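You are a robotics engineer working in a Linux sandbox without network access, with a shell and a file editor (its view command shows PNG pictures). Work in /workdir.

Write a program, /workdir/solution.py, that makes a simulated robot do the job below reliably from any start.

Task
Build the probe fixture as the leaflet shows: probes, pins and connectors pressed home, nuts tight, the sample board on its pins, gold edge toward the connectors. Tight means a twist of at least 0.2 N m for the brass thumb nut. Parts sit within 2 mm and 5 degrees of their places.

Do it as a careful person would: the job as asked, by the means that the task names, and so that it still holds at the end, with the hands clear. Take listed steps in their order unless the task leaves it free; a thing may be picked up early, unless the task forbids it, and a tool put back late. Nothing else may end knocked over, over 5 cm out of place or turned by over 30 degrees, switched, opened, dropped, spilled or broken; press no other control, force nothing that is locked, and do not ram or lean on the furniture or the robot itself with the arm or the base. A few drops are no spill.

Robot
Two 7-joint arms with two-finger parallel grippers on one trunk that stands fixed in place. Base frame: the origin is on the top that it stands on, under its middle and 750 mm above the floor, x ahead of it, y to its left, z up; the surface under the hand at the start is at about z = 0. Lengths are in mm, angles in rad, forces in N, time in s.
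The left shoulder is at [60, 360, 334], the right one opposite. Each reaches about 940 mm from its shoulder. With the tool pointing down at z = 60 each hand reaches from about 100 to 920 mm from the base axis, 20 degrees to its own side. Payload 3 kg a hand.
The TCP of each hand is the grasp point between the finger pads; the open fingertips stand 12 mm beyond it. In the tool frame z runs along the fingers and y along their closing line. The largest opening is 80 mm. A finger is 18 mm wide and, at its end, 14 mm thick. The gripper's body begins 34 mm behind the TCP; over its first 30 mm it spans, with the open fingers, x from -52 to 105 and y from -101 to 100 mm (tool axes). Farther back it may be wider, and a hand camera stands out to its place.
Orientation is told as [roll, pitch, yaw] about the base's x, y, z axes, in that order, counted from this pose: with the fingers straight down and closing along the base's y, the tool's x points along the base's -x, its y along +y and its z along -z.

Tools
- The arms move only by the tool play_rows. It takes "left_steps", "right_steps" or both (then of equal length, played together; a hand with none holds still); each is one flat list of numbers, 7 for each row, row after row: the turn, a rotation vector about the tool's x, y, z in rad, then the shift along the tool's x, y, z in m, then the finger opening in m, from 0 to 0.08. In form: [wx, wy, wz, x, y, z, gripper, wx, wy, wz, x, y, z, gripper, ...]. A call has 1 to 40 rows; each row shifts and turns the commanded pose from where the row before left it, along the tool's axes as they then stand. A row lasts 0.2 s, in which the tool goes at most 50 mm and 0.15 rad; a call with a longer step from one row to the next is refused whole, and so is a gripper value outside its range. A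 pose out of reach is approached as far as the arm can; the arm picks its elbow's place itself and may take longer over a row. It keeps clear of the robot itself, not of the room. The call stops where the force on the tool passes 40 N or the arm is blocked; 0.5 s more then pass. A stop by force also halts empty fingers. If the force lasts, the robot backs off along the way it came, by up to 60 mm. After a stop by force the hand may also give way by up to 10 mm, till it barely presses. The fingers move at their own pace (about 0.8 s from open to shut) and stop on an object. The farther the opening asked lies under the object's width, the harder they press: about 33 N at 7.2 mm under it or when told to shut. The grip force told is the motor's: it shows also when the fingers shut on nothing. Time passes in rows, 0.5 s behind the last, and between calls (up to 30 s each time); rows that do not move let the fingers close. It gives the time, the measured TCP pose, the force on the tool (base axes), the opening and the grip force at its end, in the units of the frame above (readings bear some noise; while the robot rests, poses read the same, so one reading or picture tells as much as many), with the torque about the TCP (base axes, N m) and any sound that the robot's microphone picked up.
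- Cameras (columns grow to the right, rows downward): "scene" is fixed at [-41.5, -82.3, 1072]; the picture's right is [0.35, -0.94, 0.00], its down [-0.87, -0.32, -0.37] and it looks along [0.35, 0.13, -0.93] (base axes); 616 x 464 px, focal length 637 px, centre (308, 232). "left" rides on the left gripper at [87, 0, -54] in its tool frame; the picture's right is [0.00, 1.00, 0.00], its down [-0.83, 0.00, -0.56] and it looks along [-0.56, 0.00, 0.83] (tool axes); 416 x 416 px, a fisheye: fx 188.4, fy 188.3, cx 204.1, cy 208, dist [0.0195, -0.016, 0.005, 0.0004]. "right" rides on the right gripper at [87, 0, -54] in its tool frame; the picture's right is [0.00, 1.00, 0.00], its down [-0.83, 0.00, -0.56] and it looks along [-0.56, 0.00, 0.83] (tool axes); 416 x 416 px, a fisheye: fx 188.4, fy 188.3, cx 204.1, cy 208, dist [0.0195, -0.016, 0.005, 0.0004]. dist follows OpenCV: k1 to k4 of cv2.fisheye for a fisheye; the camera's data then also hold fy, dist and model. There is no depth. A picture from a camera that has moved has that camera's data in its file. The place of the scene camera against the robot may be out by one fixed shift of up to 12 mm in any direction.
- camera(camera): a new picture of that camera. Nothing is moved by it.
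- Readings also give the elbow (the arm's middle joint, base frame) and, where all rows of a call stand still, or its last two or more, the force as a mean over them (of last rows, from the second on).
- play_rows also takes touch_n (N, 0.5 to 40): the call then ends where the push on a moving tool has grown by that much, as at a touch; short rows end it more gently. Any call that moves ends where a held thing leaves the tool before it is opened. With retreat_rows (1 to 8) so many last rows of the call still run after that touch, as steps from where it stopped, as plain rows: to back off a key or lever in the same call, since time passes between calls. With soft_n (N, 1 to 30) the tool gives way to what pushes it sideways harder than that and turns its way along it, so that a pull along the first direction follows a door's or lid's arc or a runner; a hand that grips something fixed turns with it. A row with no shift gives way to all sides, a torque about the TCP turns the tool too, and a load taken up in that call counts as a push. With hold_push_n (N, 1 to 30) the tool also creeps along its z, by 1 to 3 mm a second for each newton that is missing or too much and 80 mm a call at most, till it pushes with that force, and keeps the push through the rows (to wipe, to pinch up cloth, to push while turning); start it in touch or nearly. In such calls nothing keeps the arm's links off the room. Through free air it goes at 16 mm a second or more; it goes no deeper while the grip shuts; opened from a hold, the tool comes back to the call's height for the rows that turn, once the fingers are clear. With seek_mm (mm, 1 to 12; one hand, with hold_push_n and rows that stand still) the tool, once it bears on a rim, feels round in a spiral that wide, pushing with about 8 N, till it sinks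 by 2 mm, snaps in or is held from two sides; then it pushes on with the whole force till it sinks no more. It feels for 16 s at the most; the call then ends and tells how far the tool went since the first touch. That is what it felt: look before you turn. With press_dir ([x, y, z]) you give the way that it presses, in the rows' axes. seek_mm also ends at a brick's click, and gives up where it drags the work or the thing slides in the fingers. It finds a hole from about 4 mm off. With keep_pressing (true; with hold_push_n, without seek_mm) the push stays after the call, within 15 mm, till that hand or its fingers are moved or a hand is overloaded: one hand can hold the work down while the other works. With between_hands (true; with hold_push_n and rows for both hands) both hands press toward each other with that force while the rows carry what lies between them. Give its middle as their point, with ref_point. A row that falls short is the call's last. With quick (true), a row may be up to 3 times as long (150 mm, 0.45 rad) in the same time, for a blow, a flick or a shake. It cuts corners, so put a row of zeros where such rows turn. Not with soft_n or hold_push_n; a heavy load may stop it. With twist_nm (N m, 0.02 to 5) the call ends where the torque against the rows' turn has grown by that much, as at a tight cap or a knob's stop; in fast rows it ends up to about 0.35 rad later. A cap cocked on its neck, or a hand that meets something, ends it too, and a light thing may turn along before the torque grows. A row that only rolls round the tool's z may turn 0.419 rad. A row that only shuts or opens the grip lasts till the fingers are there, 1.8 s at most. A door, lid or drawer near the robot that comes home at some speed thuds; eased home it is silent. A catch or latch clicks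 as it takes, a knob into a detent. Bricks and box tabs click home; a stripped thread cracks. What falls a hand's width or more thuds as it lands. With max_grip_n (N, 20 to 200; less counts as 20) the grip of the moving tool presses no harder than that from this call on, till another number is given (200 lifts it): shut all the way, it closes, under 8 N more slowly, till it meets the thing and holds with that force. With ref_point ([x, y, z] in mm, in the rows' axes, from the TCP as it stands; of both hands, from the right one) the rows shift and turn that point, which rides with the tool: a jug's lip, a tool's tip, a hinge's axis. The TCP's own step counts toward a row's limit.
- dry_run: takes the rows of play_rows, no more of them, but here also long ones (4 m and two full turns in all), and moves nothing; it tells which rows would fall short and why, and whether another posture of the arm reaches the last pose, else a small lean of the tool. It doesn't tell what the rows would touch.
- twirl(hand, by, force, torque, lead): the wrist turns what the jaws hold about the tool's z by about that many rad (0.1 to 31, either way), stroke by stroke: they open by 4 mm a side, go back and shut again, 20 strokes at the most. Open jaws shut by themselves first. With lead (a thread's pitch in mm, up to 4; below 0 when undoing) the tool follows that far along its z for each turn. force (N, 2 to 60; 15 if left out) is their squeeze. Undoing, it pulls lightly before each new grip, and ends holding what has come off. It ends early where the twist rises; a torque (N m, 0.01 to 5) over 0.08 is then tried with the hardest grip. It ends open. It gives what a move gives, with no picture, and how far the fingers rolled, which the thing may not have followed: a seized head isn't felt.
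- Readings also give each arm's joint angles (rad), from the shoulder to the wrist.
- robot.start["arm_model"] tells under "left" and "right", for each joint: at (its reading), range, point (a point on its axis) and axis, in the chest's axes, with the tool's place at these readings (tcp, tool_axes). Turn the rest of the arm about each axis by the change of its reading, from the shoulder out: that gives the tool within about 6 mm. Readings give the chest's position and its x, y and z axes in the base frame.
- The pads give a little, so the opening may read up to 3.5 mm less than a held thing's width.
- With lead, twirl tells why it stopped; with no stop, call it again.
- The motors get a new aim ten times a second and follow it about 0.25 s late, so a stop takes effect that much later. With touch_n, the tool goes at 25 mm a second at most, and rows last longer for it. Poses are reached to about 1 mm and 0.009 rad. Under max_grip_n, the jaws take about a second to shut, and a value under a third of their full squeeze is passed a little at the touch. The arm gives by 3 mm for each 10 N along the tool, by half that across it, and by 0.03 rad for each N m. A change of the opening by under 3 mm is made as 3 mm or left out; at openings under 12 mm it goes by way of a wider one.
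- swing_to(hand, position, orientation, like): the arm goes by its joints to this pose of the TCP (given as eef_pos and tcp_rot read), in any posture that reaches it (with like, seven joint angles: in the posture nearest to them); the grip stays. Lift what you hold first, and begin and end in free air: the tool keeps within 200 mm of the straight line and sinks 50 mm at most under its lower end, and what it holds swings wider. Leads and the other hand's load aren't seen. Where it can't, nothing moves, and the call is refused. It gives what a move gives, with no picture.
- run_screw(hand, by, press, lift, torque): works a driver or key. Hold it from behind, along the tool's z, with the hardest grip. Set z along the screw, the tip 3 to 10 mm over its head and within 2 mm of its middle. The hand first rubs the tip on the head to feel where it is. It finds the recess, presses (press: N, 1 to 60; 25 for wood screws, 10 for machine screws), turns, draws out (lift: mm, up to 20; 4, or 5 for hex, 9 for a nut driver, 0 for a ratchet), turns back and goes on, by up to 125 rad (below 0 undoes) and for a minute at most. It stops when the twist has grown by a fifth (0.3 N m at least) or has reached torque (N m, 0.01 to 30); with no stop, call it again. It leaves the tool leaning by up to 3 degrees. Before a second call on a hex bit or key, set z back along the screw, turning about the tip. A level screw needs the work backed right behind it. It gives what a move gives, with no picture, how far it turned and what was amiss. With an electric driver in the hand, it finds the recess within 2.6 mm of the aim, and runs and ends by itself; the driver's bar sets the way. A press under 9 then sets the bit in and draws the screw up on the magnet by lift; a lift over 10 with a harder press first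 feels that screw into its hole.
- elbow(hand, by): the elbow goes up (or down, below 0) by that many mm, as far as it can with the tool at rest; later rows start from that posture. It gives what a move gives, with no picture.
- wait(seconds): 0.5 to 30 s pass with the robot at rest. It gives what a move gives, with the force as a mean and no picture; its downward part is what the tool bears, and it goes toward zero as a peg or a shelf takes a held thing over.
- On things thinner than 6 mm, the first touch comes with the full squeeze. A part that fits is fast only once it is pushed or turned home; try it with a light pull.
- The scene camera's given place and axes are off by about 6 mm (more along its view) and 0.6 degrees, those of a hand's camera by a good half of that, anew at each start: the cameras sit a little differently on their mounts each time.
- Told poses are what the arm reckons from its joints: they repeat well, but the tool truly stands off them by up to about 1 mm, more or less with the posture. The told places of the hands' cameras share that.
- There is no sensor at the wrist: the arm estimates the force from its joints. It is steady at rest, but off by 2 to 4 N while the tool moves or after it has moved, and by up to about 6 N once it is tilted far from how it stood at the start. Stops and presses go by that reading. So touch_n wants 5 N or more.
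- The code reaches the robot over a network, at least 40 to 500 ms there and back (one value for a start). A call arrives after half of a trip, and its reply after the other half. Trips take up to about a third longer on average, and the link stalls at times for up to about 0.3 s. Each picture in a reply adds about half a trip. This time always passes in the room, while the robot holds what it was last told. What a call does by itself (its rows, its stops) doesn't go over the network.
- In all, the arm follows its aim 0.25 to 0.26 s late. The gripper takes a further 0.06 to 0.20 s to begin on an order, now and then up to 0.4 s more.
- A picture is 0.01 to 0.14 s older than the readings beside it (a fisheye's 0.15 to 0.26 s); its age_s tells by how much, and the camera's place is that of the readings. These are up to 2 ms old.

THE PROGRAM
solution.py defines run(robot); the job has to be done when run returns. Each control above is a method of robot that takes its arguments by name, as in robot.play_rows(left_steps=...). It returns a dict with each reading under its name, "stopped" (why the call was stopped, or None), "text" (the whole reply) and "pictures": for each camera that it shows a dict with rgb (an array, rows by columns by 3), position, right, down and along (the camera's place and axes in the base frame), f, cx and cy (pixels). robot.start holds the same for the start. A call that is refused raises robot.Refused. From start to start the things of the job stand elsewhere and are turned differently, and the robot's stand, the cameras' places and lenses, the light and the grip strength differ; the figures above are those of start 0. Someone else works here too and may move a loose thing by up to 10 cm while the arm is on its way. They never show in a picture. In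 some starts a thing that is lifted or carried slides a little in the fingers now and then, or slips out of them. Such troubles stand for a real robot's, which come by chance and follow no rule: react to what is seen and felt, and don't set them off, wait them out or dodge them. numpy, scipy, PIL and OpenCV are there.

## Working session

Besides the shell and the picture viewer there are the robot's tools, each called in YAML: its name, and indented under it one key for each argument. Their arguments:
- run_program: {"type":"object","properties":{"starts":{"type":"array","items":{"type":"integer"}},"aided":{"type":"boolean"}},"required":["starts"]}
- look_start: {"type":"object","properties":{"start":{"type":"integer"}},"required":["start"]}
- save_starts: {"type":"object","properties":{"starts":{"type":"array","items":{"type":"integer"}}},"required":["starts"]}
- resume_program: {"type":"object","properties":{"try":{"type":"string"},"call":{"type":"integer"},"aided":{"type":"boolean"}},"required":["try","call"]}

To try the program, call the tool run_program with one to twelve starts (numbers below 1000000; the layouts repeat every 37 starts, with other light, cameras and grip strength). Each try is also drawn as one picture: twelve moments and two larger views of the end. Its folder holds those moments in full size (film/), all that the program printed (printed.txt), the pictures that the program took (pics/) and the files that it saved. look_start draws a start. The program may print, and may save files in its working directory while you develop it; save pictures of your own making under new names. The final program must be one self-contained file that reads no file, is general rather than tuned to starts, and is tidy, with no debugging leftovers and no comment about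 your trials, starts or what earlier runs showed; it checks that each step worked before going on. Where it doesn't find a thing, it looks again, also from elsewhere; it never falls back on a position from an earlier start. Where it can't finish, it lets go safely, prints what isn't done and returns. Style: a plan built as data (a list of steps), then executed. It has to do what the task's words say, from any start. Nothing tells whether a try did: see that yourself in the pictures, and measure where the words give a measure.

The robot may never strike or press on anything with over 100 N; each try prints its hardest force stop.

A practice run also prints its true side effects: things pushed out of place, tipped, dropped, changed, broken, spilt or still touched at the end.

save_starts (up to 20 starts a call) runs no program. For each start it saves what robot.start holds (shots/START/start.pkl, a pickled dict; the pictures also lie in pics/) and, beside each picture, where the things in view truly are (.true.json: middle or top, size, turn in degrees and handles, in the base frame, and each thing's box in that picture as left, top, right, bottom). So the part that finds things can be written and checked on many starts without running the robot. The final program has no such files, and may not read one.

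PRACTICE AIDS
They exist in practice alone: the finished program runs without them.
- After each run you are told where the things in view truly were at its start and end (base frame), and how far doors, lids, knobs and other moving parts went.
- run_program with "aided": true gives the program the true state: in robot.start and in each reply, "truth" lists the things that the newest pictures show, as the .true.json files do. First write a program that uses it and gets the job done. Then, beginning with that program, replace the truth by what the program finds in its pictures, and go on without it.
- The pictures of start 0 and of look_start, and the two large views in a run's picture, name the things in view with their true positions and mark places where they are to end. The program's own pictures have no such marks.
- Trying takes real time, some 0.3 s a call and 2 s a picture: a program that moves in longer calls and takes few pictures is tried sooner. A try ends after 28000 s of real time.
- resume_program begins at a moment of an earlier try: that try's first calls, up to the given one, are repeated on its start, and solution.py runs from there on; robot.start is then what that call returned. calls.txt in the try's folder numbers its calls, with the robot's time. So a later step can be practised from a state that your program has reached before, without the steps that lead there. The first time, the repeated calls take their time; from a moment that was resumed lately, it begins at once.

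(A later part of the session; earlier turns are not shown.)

```bash
cd /workdir/w; cat src/20_shape.py src/40_view.py; cat hook.py; cat lg.py; cat build.py; cat dv.py
```

```text
# ---------------------------------------------------------------- shapes

Solid = namedtuple("Solid", "middle half round colour")


def rod(radius, low, high, colour=None, x=0, y=0):
    return Solid((x, y, (low + high) / 2), (radius, radius, (high - low) / 2), True, colour)


def block(long, wide, low, high, colour=None, x=0, y=0):
    return Solid((x, y, (low + high) / 2), (long / 2, wide / 2, (high - low) / 2), False, colour)


def hole(radius, level, x=0, y=0):
    return rod(radius, level, level, None, x, y)


def edges_of(solid, step):
    """Rows of: place (3), direction (3), the two faces' normals (3, 3), radius, angle from the eye."""
    middle, half, none = np.array(solid.middle, float), np.array(solid.half, float), np.zeros(3)
    if solid.round:
        for side, angle in product((-1, 1) if half[2] else (1 if middle[2] else -1,), spread(0, 2 * np.pi, min(1.0, step / half[0]))):
            yield [*(middle + side * half[2] * Z), *none, *(side * Z), *none, half[0], angle]
        for side, level in product((-1, 1) if half[2] else (), spread(-half[2], half[2], step)):
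            yield [*(middle + level * Z), *Z, *Z, *-Z, half[0], side * np.pi / 2]
        return
    for (i, j, k), a, b in product(((0, 1, 2), (1, 2, 0), (2, 0, 1)), (-1, 1), (-1, 1)):
        along, first, second = np.eye(3)[i], a * np.eye(3)[j], b * np.eye(3)[k]
        for t in spread(-half[i], half[i], step * max(1, half[i] / 30)) if half[i] > 2 else ():
            yield [*(middle + t * along + (first + second) * half), *along, *first, *second, 0, 0]


def points_in(solid, step, reach=1.0):
    """A grid of points through the solid, out to the given share of its size."""
    lines = [np.linspace(-h, h, int(np.ceil(2 * h / step)) + 1) for h in np.array(solid.half) * reach]
    grid = np.array(list(product(*lines)))
    if solid.round:
        grid[:, :2] *= np.minimum(1, solid.half[0] * reach / (length(grid[:, :2]) + 1e-9))[:, None]
    return grid + solid.middle


class Shape:
    """Rods along z and blocks, in a thing's own frame. The first solid is its main body."""

    def __init__(self, *solids, step=3.0, middle=None):
        self.solids = solids
        self.bulk = [s for s in solids if s.half[2] > 0]
        self.middles = np.array([s.middle for s in self.bulk], float)
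        self.halves = np.array([s.half for s in self.bulk], float)
        self.round = np.array([s.round for s in self.bulk])
        self.middle = np.array(middle or solids[0].middle, float)
        self.radius = (length(self.middles - self.middle) + length(self.halves)).max()
        self.edges = np.array([row for s in solids for row in edges_of(s, step)], np.float32)
        alike = np.hstack([self.edges[:, 3:13], (self.edges[:, 13] * self.edges[:, 5])[:, None]])
        self.groups = np.concatenate([[0], np.cumsum(np.diff(alike, axis=0).any(1))])
        cloud = np.vstack([points_in(s, max(5, step / 3)) for s in self.bulk])
        self.cloud = cloud[self.gap(cloud) > -0.5]
        self.core = points_in(solids[0], max(4, max(solids[0].half) / 3), 0.6)
        spots = [(p, s.colour) for s in self.bulk if s.colour
                 for p in points_in(s, max(6, max(s.half) / 3), 0.7 if max(s.half) > 10 else 0.55)]
        self.spots = np.array([p for p, _ in spots], np.float32).reshape(-1, 3)
        self.tints = np.array([colour for _, colour in spots])

    def outline(self, eye, stride=1):
        """Edge points, their directions and which face the eye, for eyes (n, 3) in the own frame."""
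        place, direction, first, second = (self.edges[::stride, i:i + 3] for i in (0, 3, 6, 9))
        radius, angle = self.edges[::stride, 12:13], self.edges[::stride, 13]
        sight = eye[:, None] - place
        bearing = np.arctan2(sight[..., 1], sight[..., 0]) + angle
        cos, sin = np.cos(bearing), np.sin(bearing)
        outward, onward = np.stack([cos, sin, 0 * cos], -1), np.stack([-sin, cos, 0 * cos], -1)
        rim = ~direction.any(1)
        facing = ((sight * first).sum(-1) > 0) | ((sight * second).sum(-1) > 0) | (rim & (np.cos(angle) > 0))
        return place + radius * outward, direction + rim[:, None] * onward, facing

    def entries(self, eye, points, grow=0.0):
        """For each point and solid: at what share of the way from the eye the solid is entered."""
        start, way = eye - self.middles, (points - eye)[:, None] + 1e-7
        half = self.halves + grow
        ends = np.stack([(-half - start) / way, (half - start) / way])
        enter, leave = ends.min(0).max(-1), ends.max(0).min(-1)
        a, b = (way[..., :2] ** 2).sum(-1), (way * start)[..., :2].sum(-1)
        square = b * b - a * ((start[:, :2] ** 2).sum(-1) - half[:, 0] ** 2)
        root = np.sqrt(np.abs(square)) * np.sign(square)
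        enter = np.where(self.round, np.maximum(enter, (-b - root) / a), enter)
        leave = np.where(self.round, np.minimum(leave, (-b + root) / a), leave)
        return np.where((enter < leave) & (enter > 0), enter, np.inf)

    def tints_seen(self, eye):
        """For each coloured spot: the colour that the eye meets on the way to it, and where."""
        entries = self.entries(eye, self.spots)
        fronts = eye + np.minimum(entries.min(1), 1)[:, None] * (self.spots - eye)
        return np.array([solid.colour or "" for solid in self.bulk])[entries.argmin(1)], fronts

    def from_above(self, axes):
        """A copy without the edges and spots that mostly lie hidden when it rests with these axes."""
        eyes = self.middle + np.array([[110 * np.cos(a), 110 * np.sin(a), 200] for a in np.arange(12) * np.pi / 6]) @ axes
        points, _, facing = self.outline(eyes)
        shown = np.array([(self.entries(eye, row, -0.4) >= 1).all(1) for eye, row in zip(eyes, points)])
        spots = np.mean([self.tints_seen(eye)[0] == self.tints for eye in eyes], 0) > 0.45
        seen = copy(self)
        seen.edges = self.edges[(shown & facing).sum(0) > 0.6 * facing.sum(0)]
        seen.spots, seen.tints = self.spots[spots], self.tints[spots]
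        return seen

    def lowest(self, pose):
        return (self.middles @ pose.R[2] - self.halves @ np.abs(pose.R[2])).min() + pose.p[2]

    def gap(self, points):
        """The distance of each point from the shape; below zero inside it."""
        offset = np.abs(np.asarray(points)[:, None] - self.middles)
        over = offset - self.halves
        over[:, self.round, 0] = length(offset[:, self.round, :2]) - self.halves[self.round, 0]
        over[:, self.round, 1] = -np.inf
        return (length(np.maximum(over, 0)) + np.minimum(over.max(-1), 0)).min(1)


# ---------------------------------------------------------------- pictures

def pick_up(image, pixels):
    """The image's values at fractional pixel places; zero outside it."""
    flat = np.float32(pixels).reshape(-1, 2)
    padded = np.vstack([flat, np.zeros((1024 - len(flat) % 1024, 2), np.float32)]).reshape(-1, 1024, 2)
    values = cv2.remap(image, padded, None, cv2.INTER_LINEAR)
    return values.reshape(-1, *image.shape[2:])[:len(flat)].reshape(pixels.shape[:-1] + image.shape[2:])


def blur(image, width):
    return cv2.GaussianBlur(image, (0, 0), width) if width else image


def eye_of(picture):
    axes = np.array([picture["right"], picture["down"], picture["along"]]).T
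    return Pose(Rotation.from_matrix(axes).as_matrix(), picture["position"])


class View:
    """One picture of a hand's fisheye camera, with the place that it was taken from."""

    def __init__(self, picture, eye, white=(190, 190, 190)):
        self.eye, self.rgb, self.white = eye, np.float32(picture["rgb"]), np.float32(white)
        self.focal = np.float32([picture["f"], picture["fy"]])
        self.centre = np.float32([picture["cx"], picture["cy"]])
        self.dist = [float(k) for k in picture["dist"]]
        height, width = self.rgb.shape[:2]
        self.pixels = np.float32(np.dstack(np.meshgrid(np.arange(width), np.arange(height))))
        self.clear = np.float32(length(self.pixels - self.centre) < 0.485 * width)
        self.maps, self.bare = {}, self

    def project(self, points):
        q = (np.float32(points) - np.float32(self.eye.p)) @ np.float32(self.eye.R)
        across = np.hypot(q[..., 0], q[..., 1]) + 1e-6
        angle = np.arctan2(across, q[..., 2])
        square, (k1, k2, k3, k4) = angle * angle, self.dist
        bent = angle * (1 + square * (k1 + square * (k2 + square * (k3 + square * k4))))
        return q[..., :2] * (bent / across)[..., None] * self.focal + self.centre

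    def rays(self, pixels):
        flat = (pixels - self.centre) / self.focal
        angle = bent = length(flat)[..., None]
        for _ in range(3):
            angle = bent / (1 + sum(k * angle ** (2 * i + 2) for i, k in enumerate(self.dist)))
        return np.concatenate([unit(flat) * np.sin(angle), np.cos(angle)], -1) @ self.eye.R.T

    def cover(self, shape, pose, grow=1.5):
        """Leaves out the part of the picture that this shape hides; the whole is kept as bare."""
        self.bare = copy(self)
        coarse = self.pixels[1::3, 1::3]
        inward = pose.inverse()
        far = inward(self.eye.p + 1000 * self.rays(coarse.reshape(-1, 2)))
        free = np.isinf(shape.entries(inward(self.eye.p), far, grow)).all(1).reshape(coarse.shape[:2])
        self.clear = self.clear * (cv2.resize(np.float32(free), self.clear.shape[::-1]) > 0.7)

    def sees(self, points):
        return pick_up(self.clear, self.project(points)) > 0.99

    def lines(self, width):
        """The direction of the local edge, as a doubled angle; of length one on a clear edge."""
        if "lines" not in self.maps:
            log = np.log(self.rgb + 10)
            gx, gy = (cv2.Scharr(log, -1, *d, scale=1 / 32) for d in ((1, 0), (0, 1)))
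            xx, yy, xy = (gx * gx).mean(-1), (gy * gy).mean(-1), (gx * gy).mean(-1)
            self.maps["lines"] = np.dstack([xx - yy, 2 * xy]) / (xx + yy + FAINT_EDGE ** 2)[..., None]
        if ("lines", width) not in self.maps:
            self.maps["lines", width] = blur(self.maps["lines"], width)
        return self.maps["lines", width]

    def busy(self, width):
        """How rich in edges each pixel's surroundings are."""
        if ("busy", width) not in self.maps:
            self.maps["busy", width] = blur(length(self.lines(1.0)), width)
        return self.maps["busy", width]

    def colour(self, name, width=0):
        """How well each pixel has the named colour, from zero to one."""
        if name not in self.maps:
            red, blue, red_leeway, blue_leeway, least, most = COLOURS[name]
            log = np.log((self.rgb + 10) / (self.white + 10))
            off = (((log[..., 0] - log[..., 1] - red) / red_leeway) ** 2
                   + ((log[..., 2] - log[..., 1] - blue) / blue_leeway) ** 2)
            light = np.exp(log.max(-1))
            self.maps[name] = 1 / (1 + off ** 3 + (least / light) ** 10 + (light / most) ** 10)
        if (name, width) not in self.maps:
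            self.maps[name, width] = blur(self.maps[name], width)
        return self.maps[name, width]


@dataclass(eq=False)
class Thing:
    shape: Shape
    pose: Pose
    kind: Kind = None
    stance: Stance = None
    score: float = 1.0
    seat: Pose = None

    @property
    def middle(self):
        return self.pose(self.shape.middle)

    def gap(self, points):
        return self.shape.gap(self.pose.inverse()(points))


def unhidden(view, points, things):
    """Which points the view shows, with these things in the way."""
    seen = view.sees(points)
    ways = unit(points - view.eye.p)
    for thing in things:
        near = seen & (length(np.cross(ways, thing.middle - view.eye.p)) < thing.shape.radius)
        if near.any():
            inward = thing.pose.inverse()
            seen[near] = (thing.shape.entries(inward(view.eye.p), inward(points[near]), -0.4) >= 1).all(1)
    return seen


def trace(view, shape, pose, others=()):
    """The visible edge points of a placed shape, their pixels, the normals there and their edges' numbers."""
    points, directions, facing = shape.outline(pose.inverse()(view.eye.p)[None])
    points, directions = pose(points[facing]), directions[facing] @ pose.R.T
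    pixels = view.project(points)
    along = view.project(points + directions) - pixels
    scale = view.focal[0] / length(points - view.eye.p)
    keep = unhidden(view, points, [Thing(shape, pose), *others]) & (length(along) > 0.25 * scale)
    return points[keep], pixels[keep], unit(along[keep])[:, ::-1] * [-1, 1], shape.groups[facing[0]][keep]


def edge_offsets(view, pixels, normals, window):
    """How far along each normal the picture's edge lies, and how clear it is there."""
    places = np.arange(-int(5 * window) - 2, int(5 * window) + 3) / 2
    profile = pick_up(view.rgb, pixels[:, None] + places[:, None] * normals[:, None])
    change = profile[:, 2:] - profile[:, :-2]
    slope = length(change)
    clearness = np.tanh(slope / (length(profile[:, 1:-1]) + 20) / (2 * FAINT_EDGE))
    left, middle, right = slope[:, :-2], slope[:, 1:-1], slope[:, 2:]
    merit = ((middle >= left) & (middle > right)) * (clearness * slope ** 0.3)[:, 1:-1]
    best = np.argmax(merit * np.exp(-0.5 * (places[2:-2] / window) ** 2), 1)
    at = np.arange(len(best)), best
    nudge = 0.25 * (right - left)[at] / (2 * middle - left - right + 1e-6)[at]
    offsets = places[2:-2][best] + np.clip(nudge, -0.5, 0.5)
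    lines = pick_up(view.lines(0), pixels + offsets[:, None] * normals)
    return offsets, np.clip(agreement(lines, normals), 0, 1) * (merit[at] > 0)


def agreement(lines, normals):
    nx, ny = normals[..., 0], normals[..., 1]
    return lines[..., 0] * (nx * nx - ny * ny) + lines[..., 1] * 2 * nx * ny


def fit(shape, pose, views, doubt, others=(), axes=np.eye(3), pivot=None):
    """Moves a pose till the shape's edges lie on those of the views.

    doubt tells how far it may be off: three turns about the pivot and three shifts, in the given axes.
    """
    pivot = pose(shape.middle) if pivot is None else pivot
    doubt, moved = np.array(doubt, float), np.zeros(6)
    for window in (2.5, 1.8, 1.2, 0.9, 0.9):
        normal, target = np.eye(6), -moved
        for view in views:
            points, pixels, normals, _ = trace(view, shape, pose, others)
            if len(points) < 4:
                continue
            offsets, clearness = edge_offsets(view, pixels, normals, window)
            pull = ((view.project(points[:, None] + np.eye(3) / 2) - pixels[:, None]) * normals[:, None]).sum(-1) * 2
            slopes = np.hstack([np.cross(points - pivot, pull) @ axes, pull @ axes]) * doubt
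            weights = clearness / (1 + (offsets / (0.6 * window)) ** 2) / window ** 2
            normal = normal + slopes.T @ (slopes * weights[:, None])
            target = target + slopes.T @ (offsets * weights)
        step = np.linalg.solve(normal, target)
        moved += step
        vector, shift = (step * doubt).reshape(2, 3) @ axes.T
        pose, pivot = pose.turned(vector, pivot) + shift, pivot + shift
    return pose


# ================= development hook (not part of the final program)
import pickle as _pk, time as _tm, sys as _sys, os as _os, traceback as _tb
_LOG=open('log.txt','w'); _ST={'n':0,'truth':None,'clock':0,'shots':0,'cpu':_tm.process_time()}
RESUME=None
def log(*a): print(*a,file=_LOG,flush=True)
def _f(v,k=1): return '('+','.join(f'{x:.{k}f}' for x in v)+')'
def _d(t,po=None):
    po=po or t.pose; sh=t.shape; c=po((sh.cloud.min(0)+sh.cloud.max(0))/2)
    return f"{_f(c)} t{np.degrees(np.arccos(np.clip(po.R[2,2],-1,1))):.1f} y{np.degrees(po.yaw):.1f}"
_NM={'fixture base':'base','white spacer':'spacer','guide plate':'plate','green sample board':'board','locating pin':'pin','brass thumb nut':'nut'}
def _tr(t):
    T=[u for u in _ST['truth'] or [] if t.kind and _NM.get(u['name'],u['name'])==t.kind.name]
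    if not T: return ''
    u=min(T,key=lambda u:length(np.array(u['centre'])-t.middle))
    return f" TRUE {_f(u['centre'],0)} t{u['tilt']} y{u['yaw']:.0f}"
class _Proxy:
    def __init__(s,robot): s._r=robot; s.start=robot.start; s.Refused=robot.Refused
    def __getattr__(s,name):
        f=getattr(s._r,name)
        def call(**kw):
            cpu=_tm.process_time()-_ST['cpu']
            try: r=f(**kw)
            except s.Refused as e: log('  REFUSED',name,e); raise
            _ST['cpu']=_tm.process_time(); _ST['n']+=1; _ST['clock']=r.get('clock',_ST['clock'])
            head=f"  #{_ST['n']} {_ST['clock']:.0f}s"+(f" cpu{cpu:.0f}" if cpu>1.5 else '')
            if name=='camera': _ST['truth']=r.get('truth'); log(head,'camera',kw['camera'],'shot',_ST['shots'])
            elif name=='dry_run':
                if 'fall short' in r['text']: log(head,'dry',r['text'][:300].replace('\n',' '))
            else:
                side='left' if 'left_steps' in kw or kw.get('hand')=='left' else 'right'; g=lambda k:r[side+'_'+k]
                opts={k:v for k,v in kw.items() if not k.endswith('_steps') and k!='press_dir'}
                extra=[l for l in r['text'].split('\n') if 'heard' in l or 'reach' in l or 'since' in l]
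                log(head,side[0],name if name!='play_rows' else f"{len(kw[side+'_steps'])//7}r",opts or '',_f(g('eef_pos')),_f(g('tcp_rot'),2),'F',_f(g('wrist_force'),0),f"Mz{g('moment')[2]:.2f} o{g('opening')} g{g('grip_force'):.0f} q7 {g('joint angles')[6]:.2f} q3 {g('joint angles')[2]:.2f}",('STOP '+r['stopped'][:60]) if r['stopped'] else '',*[e[:200] for e in extra])
            return r
        return call
def _wrap(cls,name,before=None,after=None):
    old=getattr(cls,name)
    def new(self,*a,**k):
        if before: before(self,*a,**k)
        r=old(self,*a,**k)
        if after: after(self,r,*a,**k)
        return r
    setattr(cls,name,new)
def _shot(arm,r):
    _os.makedirs('shots',exist_ok=True); job=_ST['job']
    _pk.dump(dict(side=arm.side,pic=r[0],pose=(r[1].R,r[1].p),gap=r[2],truth=_ST['truth'],n=_ST['n'],state=_state(job,False)),open(f"shots/{_ST['shots']}.pkl",'wb')); _ST['shots']+=1
_wrap(Arm,'shoot',after=_shot)
_P=lambda p:None if p is None else (p.R,p.p)
_U=lambda p:None if p is None else Pose(*p)
def _state(job,bulky=True):
    return dict(things=[(t.kind.name,_P(t.pose),t.stance and tuple(t.stance),t.score,_P(t.seat)) for t in job.things],bulky=job.bulky if bulky else None,
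      arms=[dict(aim=_P(a.aim),pose=_P(a.pose),gap=a.gap,opening=a.opening,mount=_P(a.mount),white=a.white,held=job.things.index(a.held) if a.held else None,grip=a.grip and (_P(a.grip.pose),*a.grip[1:]),shunned=[_P(p) for p in a.shunned],shoulder=a.shoulder) for a in job.arms],n=_ST['n'])
def _restore(job,S):
    job.things=[Thing(LEAFLET_STAND if n=='leaflet' else KINDS[n].shape,_U(p),KINDS[n],st and Stance(*st),sc,_U(se)) for n,p,st,sc,se in S['things']]
    if S['bulky'] is not None: job.bulky=S['bulky']
    for a,d in zip(job.arms,S['arms']):
        a.aim,a.pose,a.gap,a.opening,a.mount,a.white=_U(d['aim']),_U(d['pose']),d['gap'],d['opening'],_U(d['mount']),d['white']
        a.joints=[0]*7; a.held=None if d['held'] is None else job.things[d['held']]; a.grip=d['grip'] and Grip(_U(d['grip'][0]),*d['grip'][1:]); a.shunned=[_U(p) for p in d['shunned']]
def _do(job,step):
    _ST['job']=job; k=_ALL.index(step); _os.makedirs('states',exist_ok=True); _pk.dump(_state(job),open(f'states/{k}.pkl','wb'))
    log(f"== STEP {k} {step.name} after call {_ST['n']} at {_ST['clock']:.0f}s")
_ALL=list(PLAN)
_wrap(Job,'do',before=_do)
def _hd(h):
    tool=h.pose@h.grip.pose; tilt,yaw,tw=h.arm.bearing(tool)
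    return f"{h.arm.side[0]} c{h.cost:.1f} g{h.grip.cost or 0:.1f}{'SNATCH' if h.grip.cost is None else ''} w{h.grip.width} t{np.degrees(length(tilt)):.0f} z{tool.p[2]:.0f} play{h.play}"
_wrap(Job,'choose',after=lambda job,w,*a:log(f"WAY {w.cost:.1f} {w.thing.kind.name} {_d(w.thing)} | {_hd(w.pick)} | {_hd(w.place) if w.place else 'RELAY'} {'HANDOVER' if w.tool else ''}"))
_wrap(Job,'note',after=lambda job,r,t:log(f"NOTE {t.kind.name} {t.score:.2f} {_d(t)}{_tr(t)}"))
_wrap(Job,'check_hold',after=lambda job,r,arm,view:log(f"HOLD {_d(arm.held)}{_tr(arm.held)} tcp in part {_f(arm.grip.pose.p)} lean {_f(np.degrees(tilt_of(-arm.grip.pose.R[:,2]))[:2])} best {_ST.get('best',0):.2f}") or _ST.update(best=0))
for _n in ('hunt','set_down','hand_over','look_closer'): _wrap(Job,_n,before=lambda job,*a,_n=_n,**k:log('DO',_n))
_match=match
def match(thing,views,others=()):
    s=_match(thing,views,others); fr=_sys._getframe(1); who=fr.f_code.co_name
    if who in('<genexpr>','<listcomp>'): who=fr.f_back.f_code.co_name
    if who=='check_hold': _ST['best']=max(_ST.get('best',0),s)
    elif who!='settle': log(f"   {who}: {thing.kind.name if thing.kind else ''} {s:.2f} {_d(thing)}{_tr(thing)}")
    return s
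_mi=Mishap.__init__
def _mishap(self,*a): log('MISHAP',*a); _mi(self,*a)
Mishap.__init__=_mishap
_run=run
def run(robot):
    global PLAN
    robot=_Proxy(robot)
    if RESUME:
        S=_pk.load(open(f'/workdir/runs/{RESUME[0]}/states/{RESUME[1]}.pkl','rb')); PLAN=_ALL[RESUME[1]:RESUME[2]]; _ST['n']=S['n']
        robot.start={**_pk.load(open('/workdir/shots/0/start.pkl','rb')),**robot.start}
        _wrap(Job,'__init__',after=lambda job,r,*a:_restore(job,S))
    try: _run(robot)
    except Exception: log(_tb.format_exc()); raise
    log(f"END at {_ST['clock']:.0f}s, {_ST['n']} calls, {_ST['shots']} shots, cpu {_tm.process_time():.0f}")
"""lg.py run from_step [to_step] [-s]: compact log"""
import sys,re,glob
f=glob.glob(f'/workdir/runs/{sys.argv[1]}')[0]+'/log.txt'; short='-s' in sys.argv; A=[a for a in sys.argv[2:] if a!='-s']
a=int(A[0]); b=int(A[1]) if len(A)>1 else a; on=False
for l in open(f):
    m=re.match(r'== STEP (\d+)',l)
    if m: on=a<=int(m[1])<=b
    if not on: continue
    l=l.rstrip()
    if short and l.startswith('  #') and not any(k in l for k in('seek','dry','camera','limit')): continue
    if short and 'check_base' in l: continue
    l=re.sub(r'STOP stopped in row \d+ \(\w+ hand\): the force on the tool changed.*?(?= the |$)','TOUCH',l)
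    l=re.sub(r'STOP stopped in row \d+ \(\w+ hand\): ','STOP ',l); l=re.sub(r'the \w+ tool went since the first touch','went',l)
    l=re.sub(r"[{}']",'',l).replace('hold_push_n','push').replace('it sank and bears again, or is','sank').replace('-0.00','0').replace('0.00','0').replace('camera ','')
    l=re.sub(r' q3 \S+','',l) if '-q' not in sys.argv and 'swing' not in l else l
    print(l[:220])
"""build.py [final]: src/*.py -> /workdir/w/sol.py (library) ; and /workdir/solution.py with 'dev' or 'final'"""
import glob,sys
text=''.join(open(f).read() for f in sorted(glob.glob('/workdir/w/src/*.py'))).rstrip()+'\n'
open('/workdir/w/sol.py','w').write(text)
if len(sys.argv)>1:
    if sys.argv[1]=='dev': text+='\n\n'+open('/workdir/w/hook.py').read()
    if len(sys.argv)>2: text+='\n\n'+open(sys.argv[2]).read()
    open('/workdir/solution.py','w').write(text)
import sys,glob,pickle; sys.path.insert(0,'/workdir/w')
from sol import *
import sol
def shots(run): return pickle.load(open(glob.glob(f'/workdir/runs/{run}')[0]+'/shots.pkl','rb'))
def toolpose(read,h):
    r=read[h+'_tcp_rot']; return Pose(tool_axes(r[2],r[1],r[0]),read[h+'_eef_pos'])
RUNS=[f'013_start{i}' for i in (1,2,3,6,8,9,12,17,20,24,26,28)]
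def overlay(view,items,centre=None,size=60,scale=6,others=(),label=''):
    """upright crop with the traced edges"""
    if centre is None: c=np.array([208,208.]); size=208
    else: c=np.round(view.project(np.array(centre,float)))
    M=np.array([[-scale,0,(c[0]+size)*scale],[0,-scale,(c[1]+size)*scale]],float)
    im=cv2.warpAffine(np.uint8(view.rgb[:,:,::-1]),M,(int(2*size*scale),int(2*size*scale)),flags=cv2.INTER_CUBIC)
    for k,(sh,po) in enumerate(items):
        _,px,n,_=trace(view,sh,po,others)
        for p,nn in zip(px,n):
            t=np.array([-nn[1],nn[0]])*2.0/scale
            a=M@[*(p-t),1]; b=M@[*(p+t),1]
            cv2.line(im,tuple(int(v*8) for v in a),tuple(int(v*8) for v in b),(255,0,255),1,cv2.LINE_AA,3)
    cv2.putText(im,label,(3,14),0,0.5,(0,255,255),1)
    return im
def montage(ims,cols,out='/workdir/w/m.png'):
    h=max(i.shape[0] for i in ims); w=max(i.shape[1] for i in ims)
    M=np.zeros(((len(ims)+cols-1)//cols*h,cols*w,3),np.uint8)
    for k,i in enumerate(ims):
        r,c=divmod(k,cols); M[r*h:r*h+i.shape[0],c*w:c*w+i.shape[1]]=i
    cv2.imwrite(out,M)

def hand_shape(o):
    f=[block(20,14,-8,12,None,0,s*(o/2+7)) for s in(-1,1)]+[block(20,18,-20,-8,None,0,s*(o/2+14)) for s in(-1,1)]+[block(20,26,-34,-20,None,0,s*(o/2+17)) for s in(-1,1)]
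    return Shape(block(44,204,-110,-34),*f,step=50)
NOM=Pose(Rotation.from_matrix(np.array([[0,1,0],[-.8271,0,-.562],[-.562,0,.8271]]).T).as_matrix(),[86.55,0,-53.35])
def mount(e): return NOM.turned(np.array(e[:3]),NOM.p)+np.array(e[3:6])
def pts_of(view,shape,pose):
    P,D,F=shape.outline(pose.inverse()(view.eye.p)[None]); return pose(P[0]),D[0]@pose.R.T,F[0]
def ba(build,x0,sig,windows=(5,4,3,2,1.5,1,1,1),verbose=False,eps=None):
    """build(x)-> list of (view,shape,pose,others); views' eye set by build (copy)"""
    x=np.array(x0,float); sig=np.array(sig,float)
    for w in windows:
        items=build(x); C=[]
        for v,sh,po,oth in items:
            P,D,F=pts_of(v,sh,po); px=v.project(P); al=v.project(P+D)-px
            k=F&unhidden(v,P,[Thing(sh,po),*oth])&(length(al)>.25*188/length(P-v.eye.p))
            n=unit(al[k])[:,::-1]*[-1,1]
            if k.sum()==0: C.append((k,px[k],n,np.zeros(0),np.zeros(0))); continue
            o,c=edge_offsets(v,px[k],n,w); C.append((k,px[k],n,o,c/(1+(o/(.6*w))**2)/w**2*4))
        J=[]
        for i in range(len(x)):
            d=np.zeros(len(x)); h=min(sig[i]*.3,.2); d[i]=h; col=[]
            if h==0: J.append(np.zeros(sum(len(c[3]) for c in C))); continue
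            for (v,sh,po,_),(k,px,n,o,c) in zip(build(x+d),C):
                P=pts_of(v,sh,po)[0]
                col.append(((v.project(P[k])-px)*n).sum(-1)/h*sig[i] if len(P)==len(k) else np.zeros(k.sum()))
            J.append(np.concatenate(col))
        J=np.array(J).T; o=np.concatenate([c[3] for c in C]); W=np.concatenate([c[4] for c in C])
        H=J.T@(J*W[:,None])+np.eye(len(x))
        x=x+sig*np.linalg.solve(H,J.T@(W*o)-(x-x0)/np.where(sig>0,sig,1))
        if verbose: print(w,len(o),np.sqrt((W*o*o).sum()/W.sum()).round(3),np.round(x,3))
    return x,np.sqrt((W*o*o).sum()/W.sum()),np.sqrt(np.diag(np.linalg.inv(H)))*sig
import copy
def views_of(S,idx,M=NOM):
    out=[]
    for i in idx:
        s=S[i]; T=toolpose(s['read'],s['cam']); v=View(s['pic'],T@M[s['cam']][0],M[s['cam']][1]) if isinstance(M,dict) else View(s['pic'],T@M); v.T=T; v.cam=s['cam']
        v.cover(hand_shape(s['read'][s['cam']+'_opening']),T,grow=1.5 if isinstance(M,dict) else 6); out.append(v)
    return out
def re_eye(v,M,k=1):
    v.lines(0); u=copy.copy(v); u.eye=v.T@M; u.focal=v.focal*np.float32(k); return u
def flat(x,y,z,yaw): return Pose(turn(Z*yaw),[x,y,z])
_cache={}
def calib(run):
    import os
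    f=f'/workdir/w/cal_{run}.pkl'
    if os.path.exists(f): return {h:(Pose(*v[:2]),v[2]) for h,v in pickle.load(open(f,'rb')).items()}
    S=shots(run); M={}
    for h in('left','right'):
        P=[s['pic'] for s in S if s['cam']==h and s['read'][h+'_opening']>79.5][:6]
        if P: M[h]=calibrate(P)
    pickle.dump({h:(m.R,m.p,w) for h,(m,w) in M.items()},open(f,'wb')); return M
def truth(run):
    S=shots(run); T={}
    for s in S:
        for t in s['truth'] or []: T[(t['name'],tuple(t['centre']))]=t
    return list(T.values())

NAMES={'fixture base':'base','white spacer':'spacer','guide plate':'plate','green sample board':'board','locating pin':'pin','brass thumb nut':'nut'}
def descr(sh,po):
    c=po((sh.cloud.min(0)+sh.cloud.max(0))/2)
    return f"({c[0]:.1f},{c[1]:.1f},{c[2]:.1f}) tilt {np.degrees(np.arccos(np.clip(po.R[2,2],-1,1))):.0f} yaw {np.degrees(po.yaw):.0f}"
def load(run,k):
    """a shot of a hooked run: view, state, truth"""
    import types
    s=pickle.load(open(glob.glob(f'/workdir/runs/{run}')[0]+f'/shots/{k}.pkl','rb')); U=lambda p:None if p is None else Pose(*p)
    d=s['state']['arms'][s['side']=='left']; tool=U(s['pose'])
    v=View(s['pic'],tool@U(d['mount']),d['white'] if d['white'] is not None else (190,)*3); v.cover(hand(s['gap'],s['gap']),tool,grow=0.5); v.T=tool
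    things=[Thing(LEAFLET_STAND if n=='leaflet' else KINDS[n].shape,U(p),KINDS[n],st and Stance(*st),sc,U(se)) for n,p,st,sc,se in s['state']['things']]
    return types.SimpleNamespace(view=v,tool=tool,things=things,held=None if d['held'] is None else things[d['held']],grip=d['grip'] and Grip(U(d['grip'][0]),*d['grip'][1:]),truth=s['truth'],gap=s['gap'],n=s['n'],side=s['side'],mount=U(d['mount']),pic=s['pic'])
```

```bash
cd /workdir; ls runs | tail -20; for r in 2 3 5 6 7 8 9 10 12 20 24 26; do echo "--- $r"; cat runs/024_start$r/printed.txt | cut -c1-170 | uniq -c | head -14; done
```

```text
019_start0
019_start1
019_start24
019_start3
020_start0
021_start0
022_start0
023_start0
024_start10
024_start12
024_start2
024_start20
024_start24
024_start26
024_start3
024_start5
024_start6
024_start7
024_start8
024_start9
--- 2
      1 the pin at (-56, 20): the pin doesn't sit on its seat.
     11 the pin at (-56, 20): the left arm was stopped on its way.
      1 Stopped, because it failed again and again. Not done: the pin at (-56, 20); the pin at (56, 20); the grey connector at (-45, -66); the green connector at (45, -66); the s
--- 3
      2 the spacer at (-86, 58): the left arm doesn't reach the place in that posture.
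      2 the spacer at (-86, 58): the right arm doesn't reach the place in that posture.
      1 the spacer at (-86, 58): the left arm doesn't reach the place in that posture.
      1 the spacer at (-86, 58): the right arm doesn't reach the place in that posture.
      2 the spacer at (-86, 58): the left arm doesn't reach the place in that posture.
      2 the spacer at (-86, 58): the right arm doesn't reach the place in that posture.
      1 the spacer at (-86, 58): the left arm doesn't reach the place in that posture.
      1 the spacer at (-86, 58): the right arm doesn't reach the place in that posture.
      1 Stopped, because it failed again and again. Not done: the spacer at (-86, 58); the plate at (0, 20); the nut at (-86, -18); the nut at (86, 58); the nut at (86, -18); the
--- 5
--- 6
      2 the spacer at (86, 58): the fingers didn't get hold of the spacer.
      1 the spacer at (86, -18): the spacer isn't where it was.
      1 the nut at (-86, -18): the nut doesn't sit on its seat.
      4 the nut at (-86, -18): the nut slipped out of the fingers.
      1 the nut at (-86, -18): the nut isn't where it was.
      6 the nut at (-86, -18): the nut slipped out of the fingers.
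      1 Stopped, because it failed again and again. Not done: the nut at (-86, -18); the nut at (86, 58); the nut at (86, -18); the nut at (-86, 58); the board at (0, 20).
--- 7
      1 the grey connector at (-45, -66): the grey connector isn't where it was.
      1 The fixture is built.
--- 8
      1 the pin at (-56, 20): the pin doesn't sit on its seat.
      3 The right arm keeps its posture: it found no way there; nothing moved
     11 the pin at (-56, 20): the right arm was stopped on its way.
      1 Stopped, because it failed again and again. Not done: the pin at (-56, 20); the pin at (56, 20); the grey connector at (-45, -66); the green connector at (45, -66); the s
--- 9
      1 the blue probe at (0, 3): the blue probe didn't go home.
      1 the grey connector at (-45, -66): the fingers didn't get hold of the grey connector.
      1 the grey connector at (-45, -66): the grey connector didn't go home.
      1 the grey connector at (-45, -66): the right arm was stopped on its way.
      1 the grey connector at (-45, -66): the grey connector didn't go home.
      1 the grey connector at (-45, -66): the right arm was stopped on its way.
      1 the grey connector at (-45, -66): the grey connector didn't go home.
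      1 the grey connector at (-45, -66): the right arm was stopped on its way.
      1 the grey connector at (-45, -66): the grey connector didn't go home.
      1 the green connector at (45, -66): the green connector was laid where it can be gripped better.
      1 the green connector at (45, -66): the fingers didn't get hold of the green connector.
      1 the green connector at (45, -66): the green connector didn't go home.
      2 the nut at (86, -18): the nut slipped out of the fingers.
      1 The fixture is built.
--- 10
      1 the red probe at (28, 3): the red probe slipped out of the fingers.
      1 the red probe at (28, 3): the red probe was laid where it can be gripped better.
      1 the red probe at (28, 37): the left arm was stopped on its way.
      1 the red probe at (28, 37): the red probe isn't where it was.
      1 Stopped, because the red probe wasn't found. Not done: the red probe at (28, 37); the blue probe at (0, 3); the blue probe at (-28, 37); the blue probe at (0, 37); the pi
--- 12
      1 the plate at (0, 20): the plate slipped out of the fingers.
      7 the plate at (0, 20): the right arm was stopped on its way.
      3 the plate at (0, 20): the left arm was stopped on its way.
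      1 Stopped, because the plate wasn't found. Not done: the plate at (0, 20); the nut at (-86, -18); the nut at (86, 58); the nut at (86, -18); the nut at (-86, 58); the board
--- 20
      1 the pin at (-56, 20): the pin doesn't sit on its seat.
      5 The right arm keeps its posture: it found no way there; nothing moved
     11 the pin at (-56, 20): the left arm was stopped on its way.
      1 Stopped, because it failed again and again. Not done: the pin at (-56, 20); the pin at (56, 20); the grey connector at (-45, -66); the green connector at (45, -66); the s
--- 24
      1 The right arm keeps its posture: it found no way there; nothing moved
      1 the nut at (-86, 58): the right arm was stopped on its way.
      3 the nut at (-86, 58): the nut slipped out of the fingers.
      1 the nut at (-86, 58): the base isn't where it was.
      1 The fixture is built.
--- 26
     12 the red probe at (28, 37): the left arm fell short.
      1 Stopped, because it failed again and again. Not done: the red probe at (28, 37); the blue probe at (0, 3); the blue probe at (-28, 37); the blue probe at (0, 37); the pin
      1 While clearing away: the left arm fell short.
```

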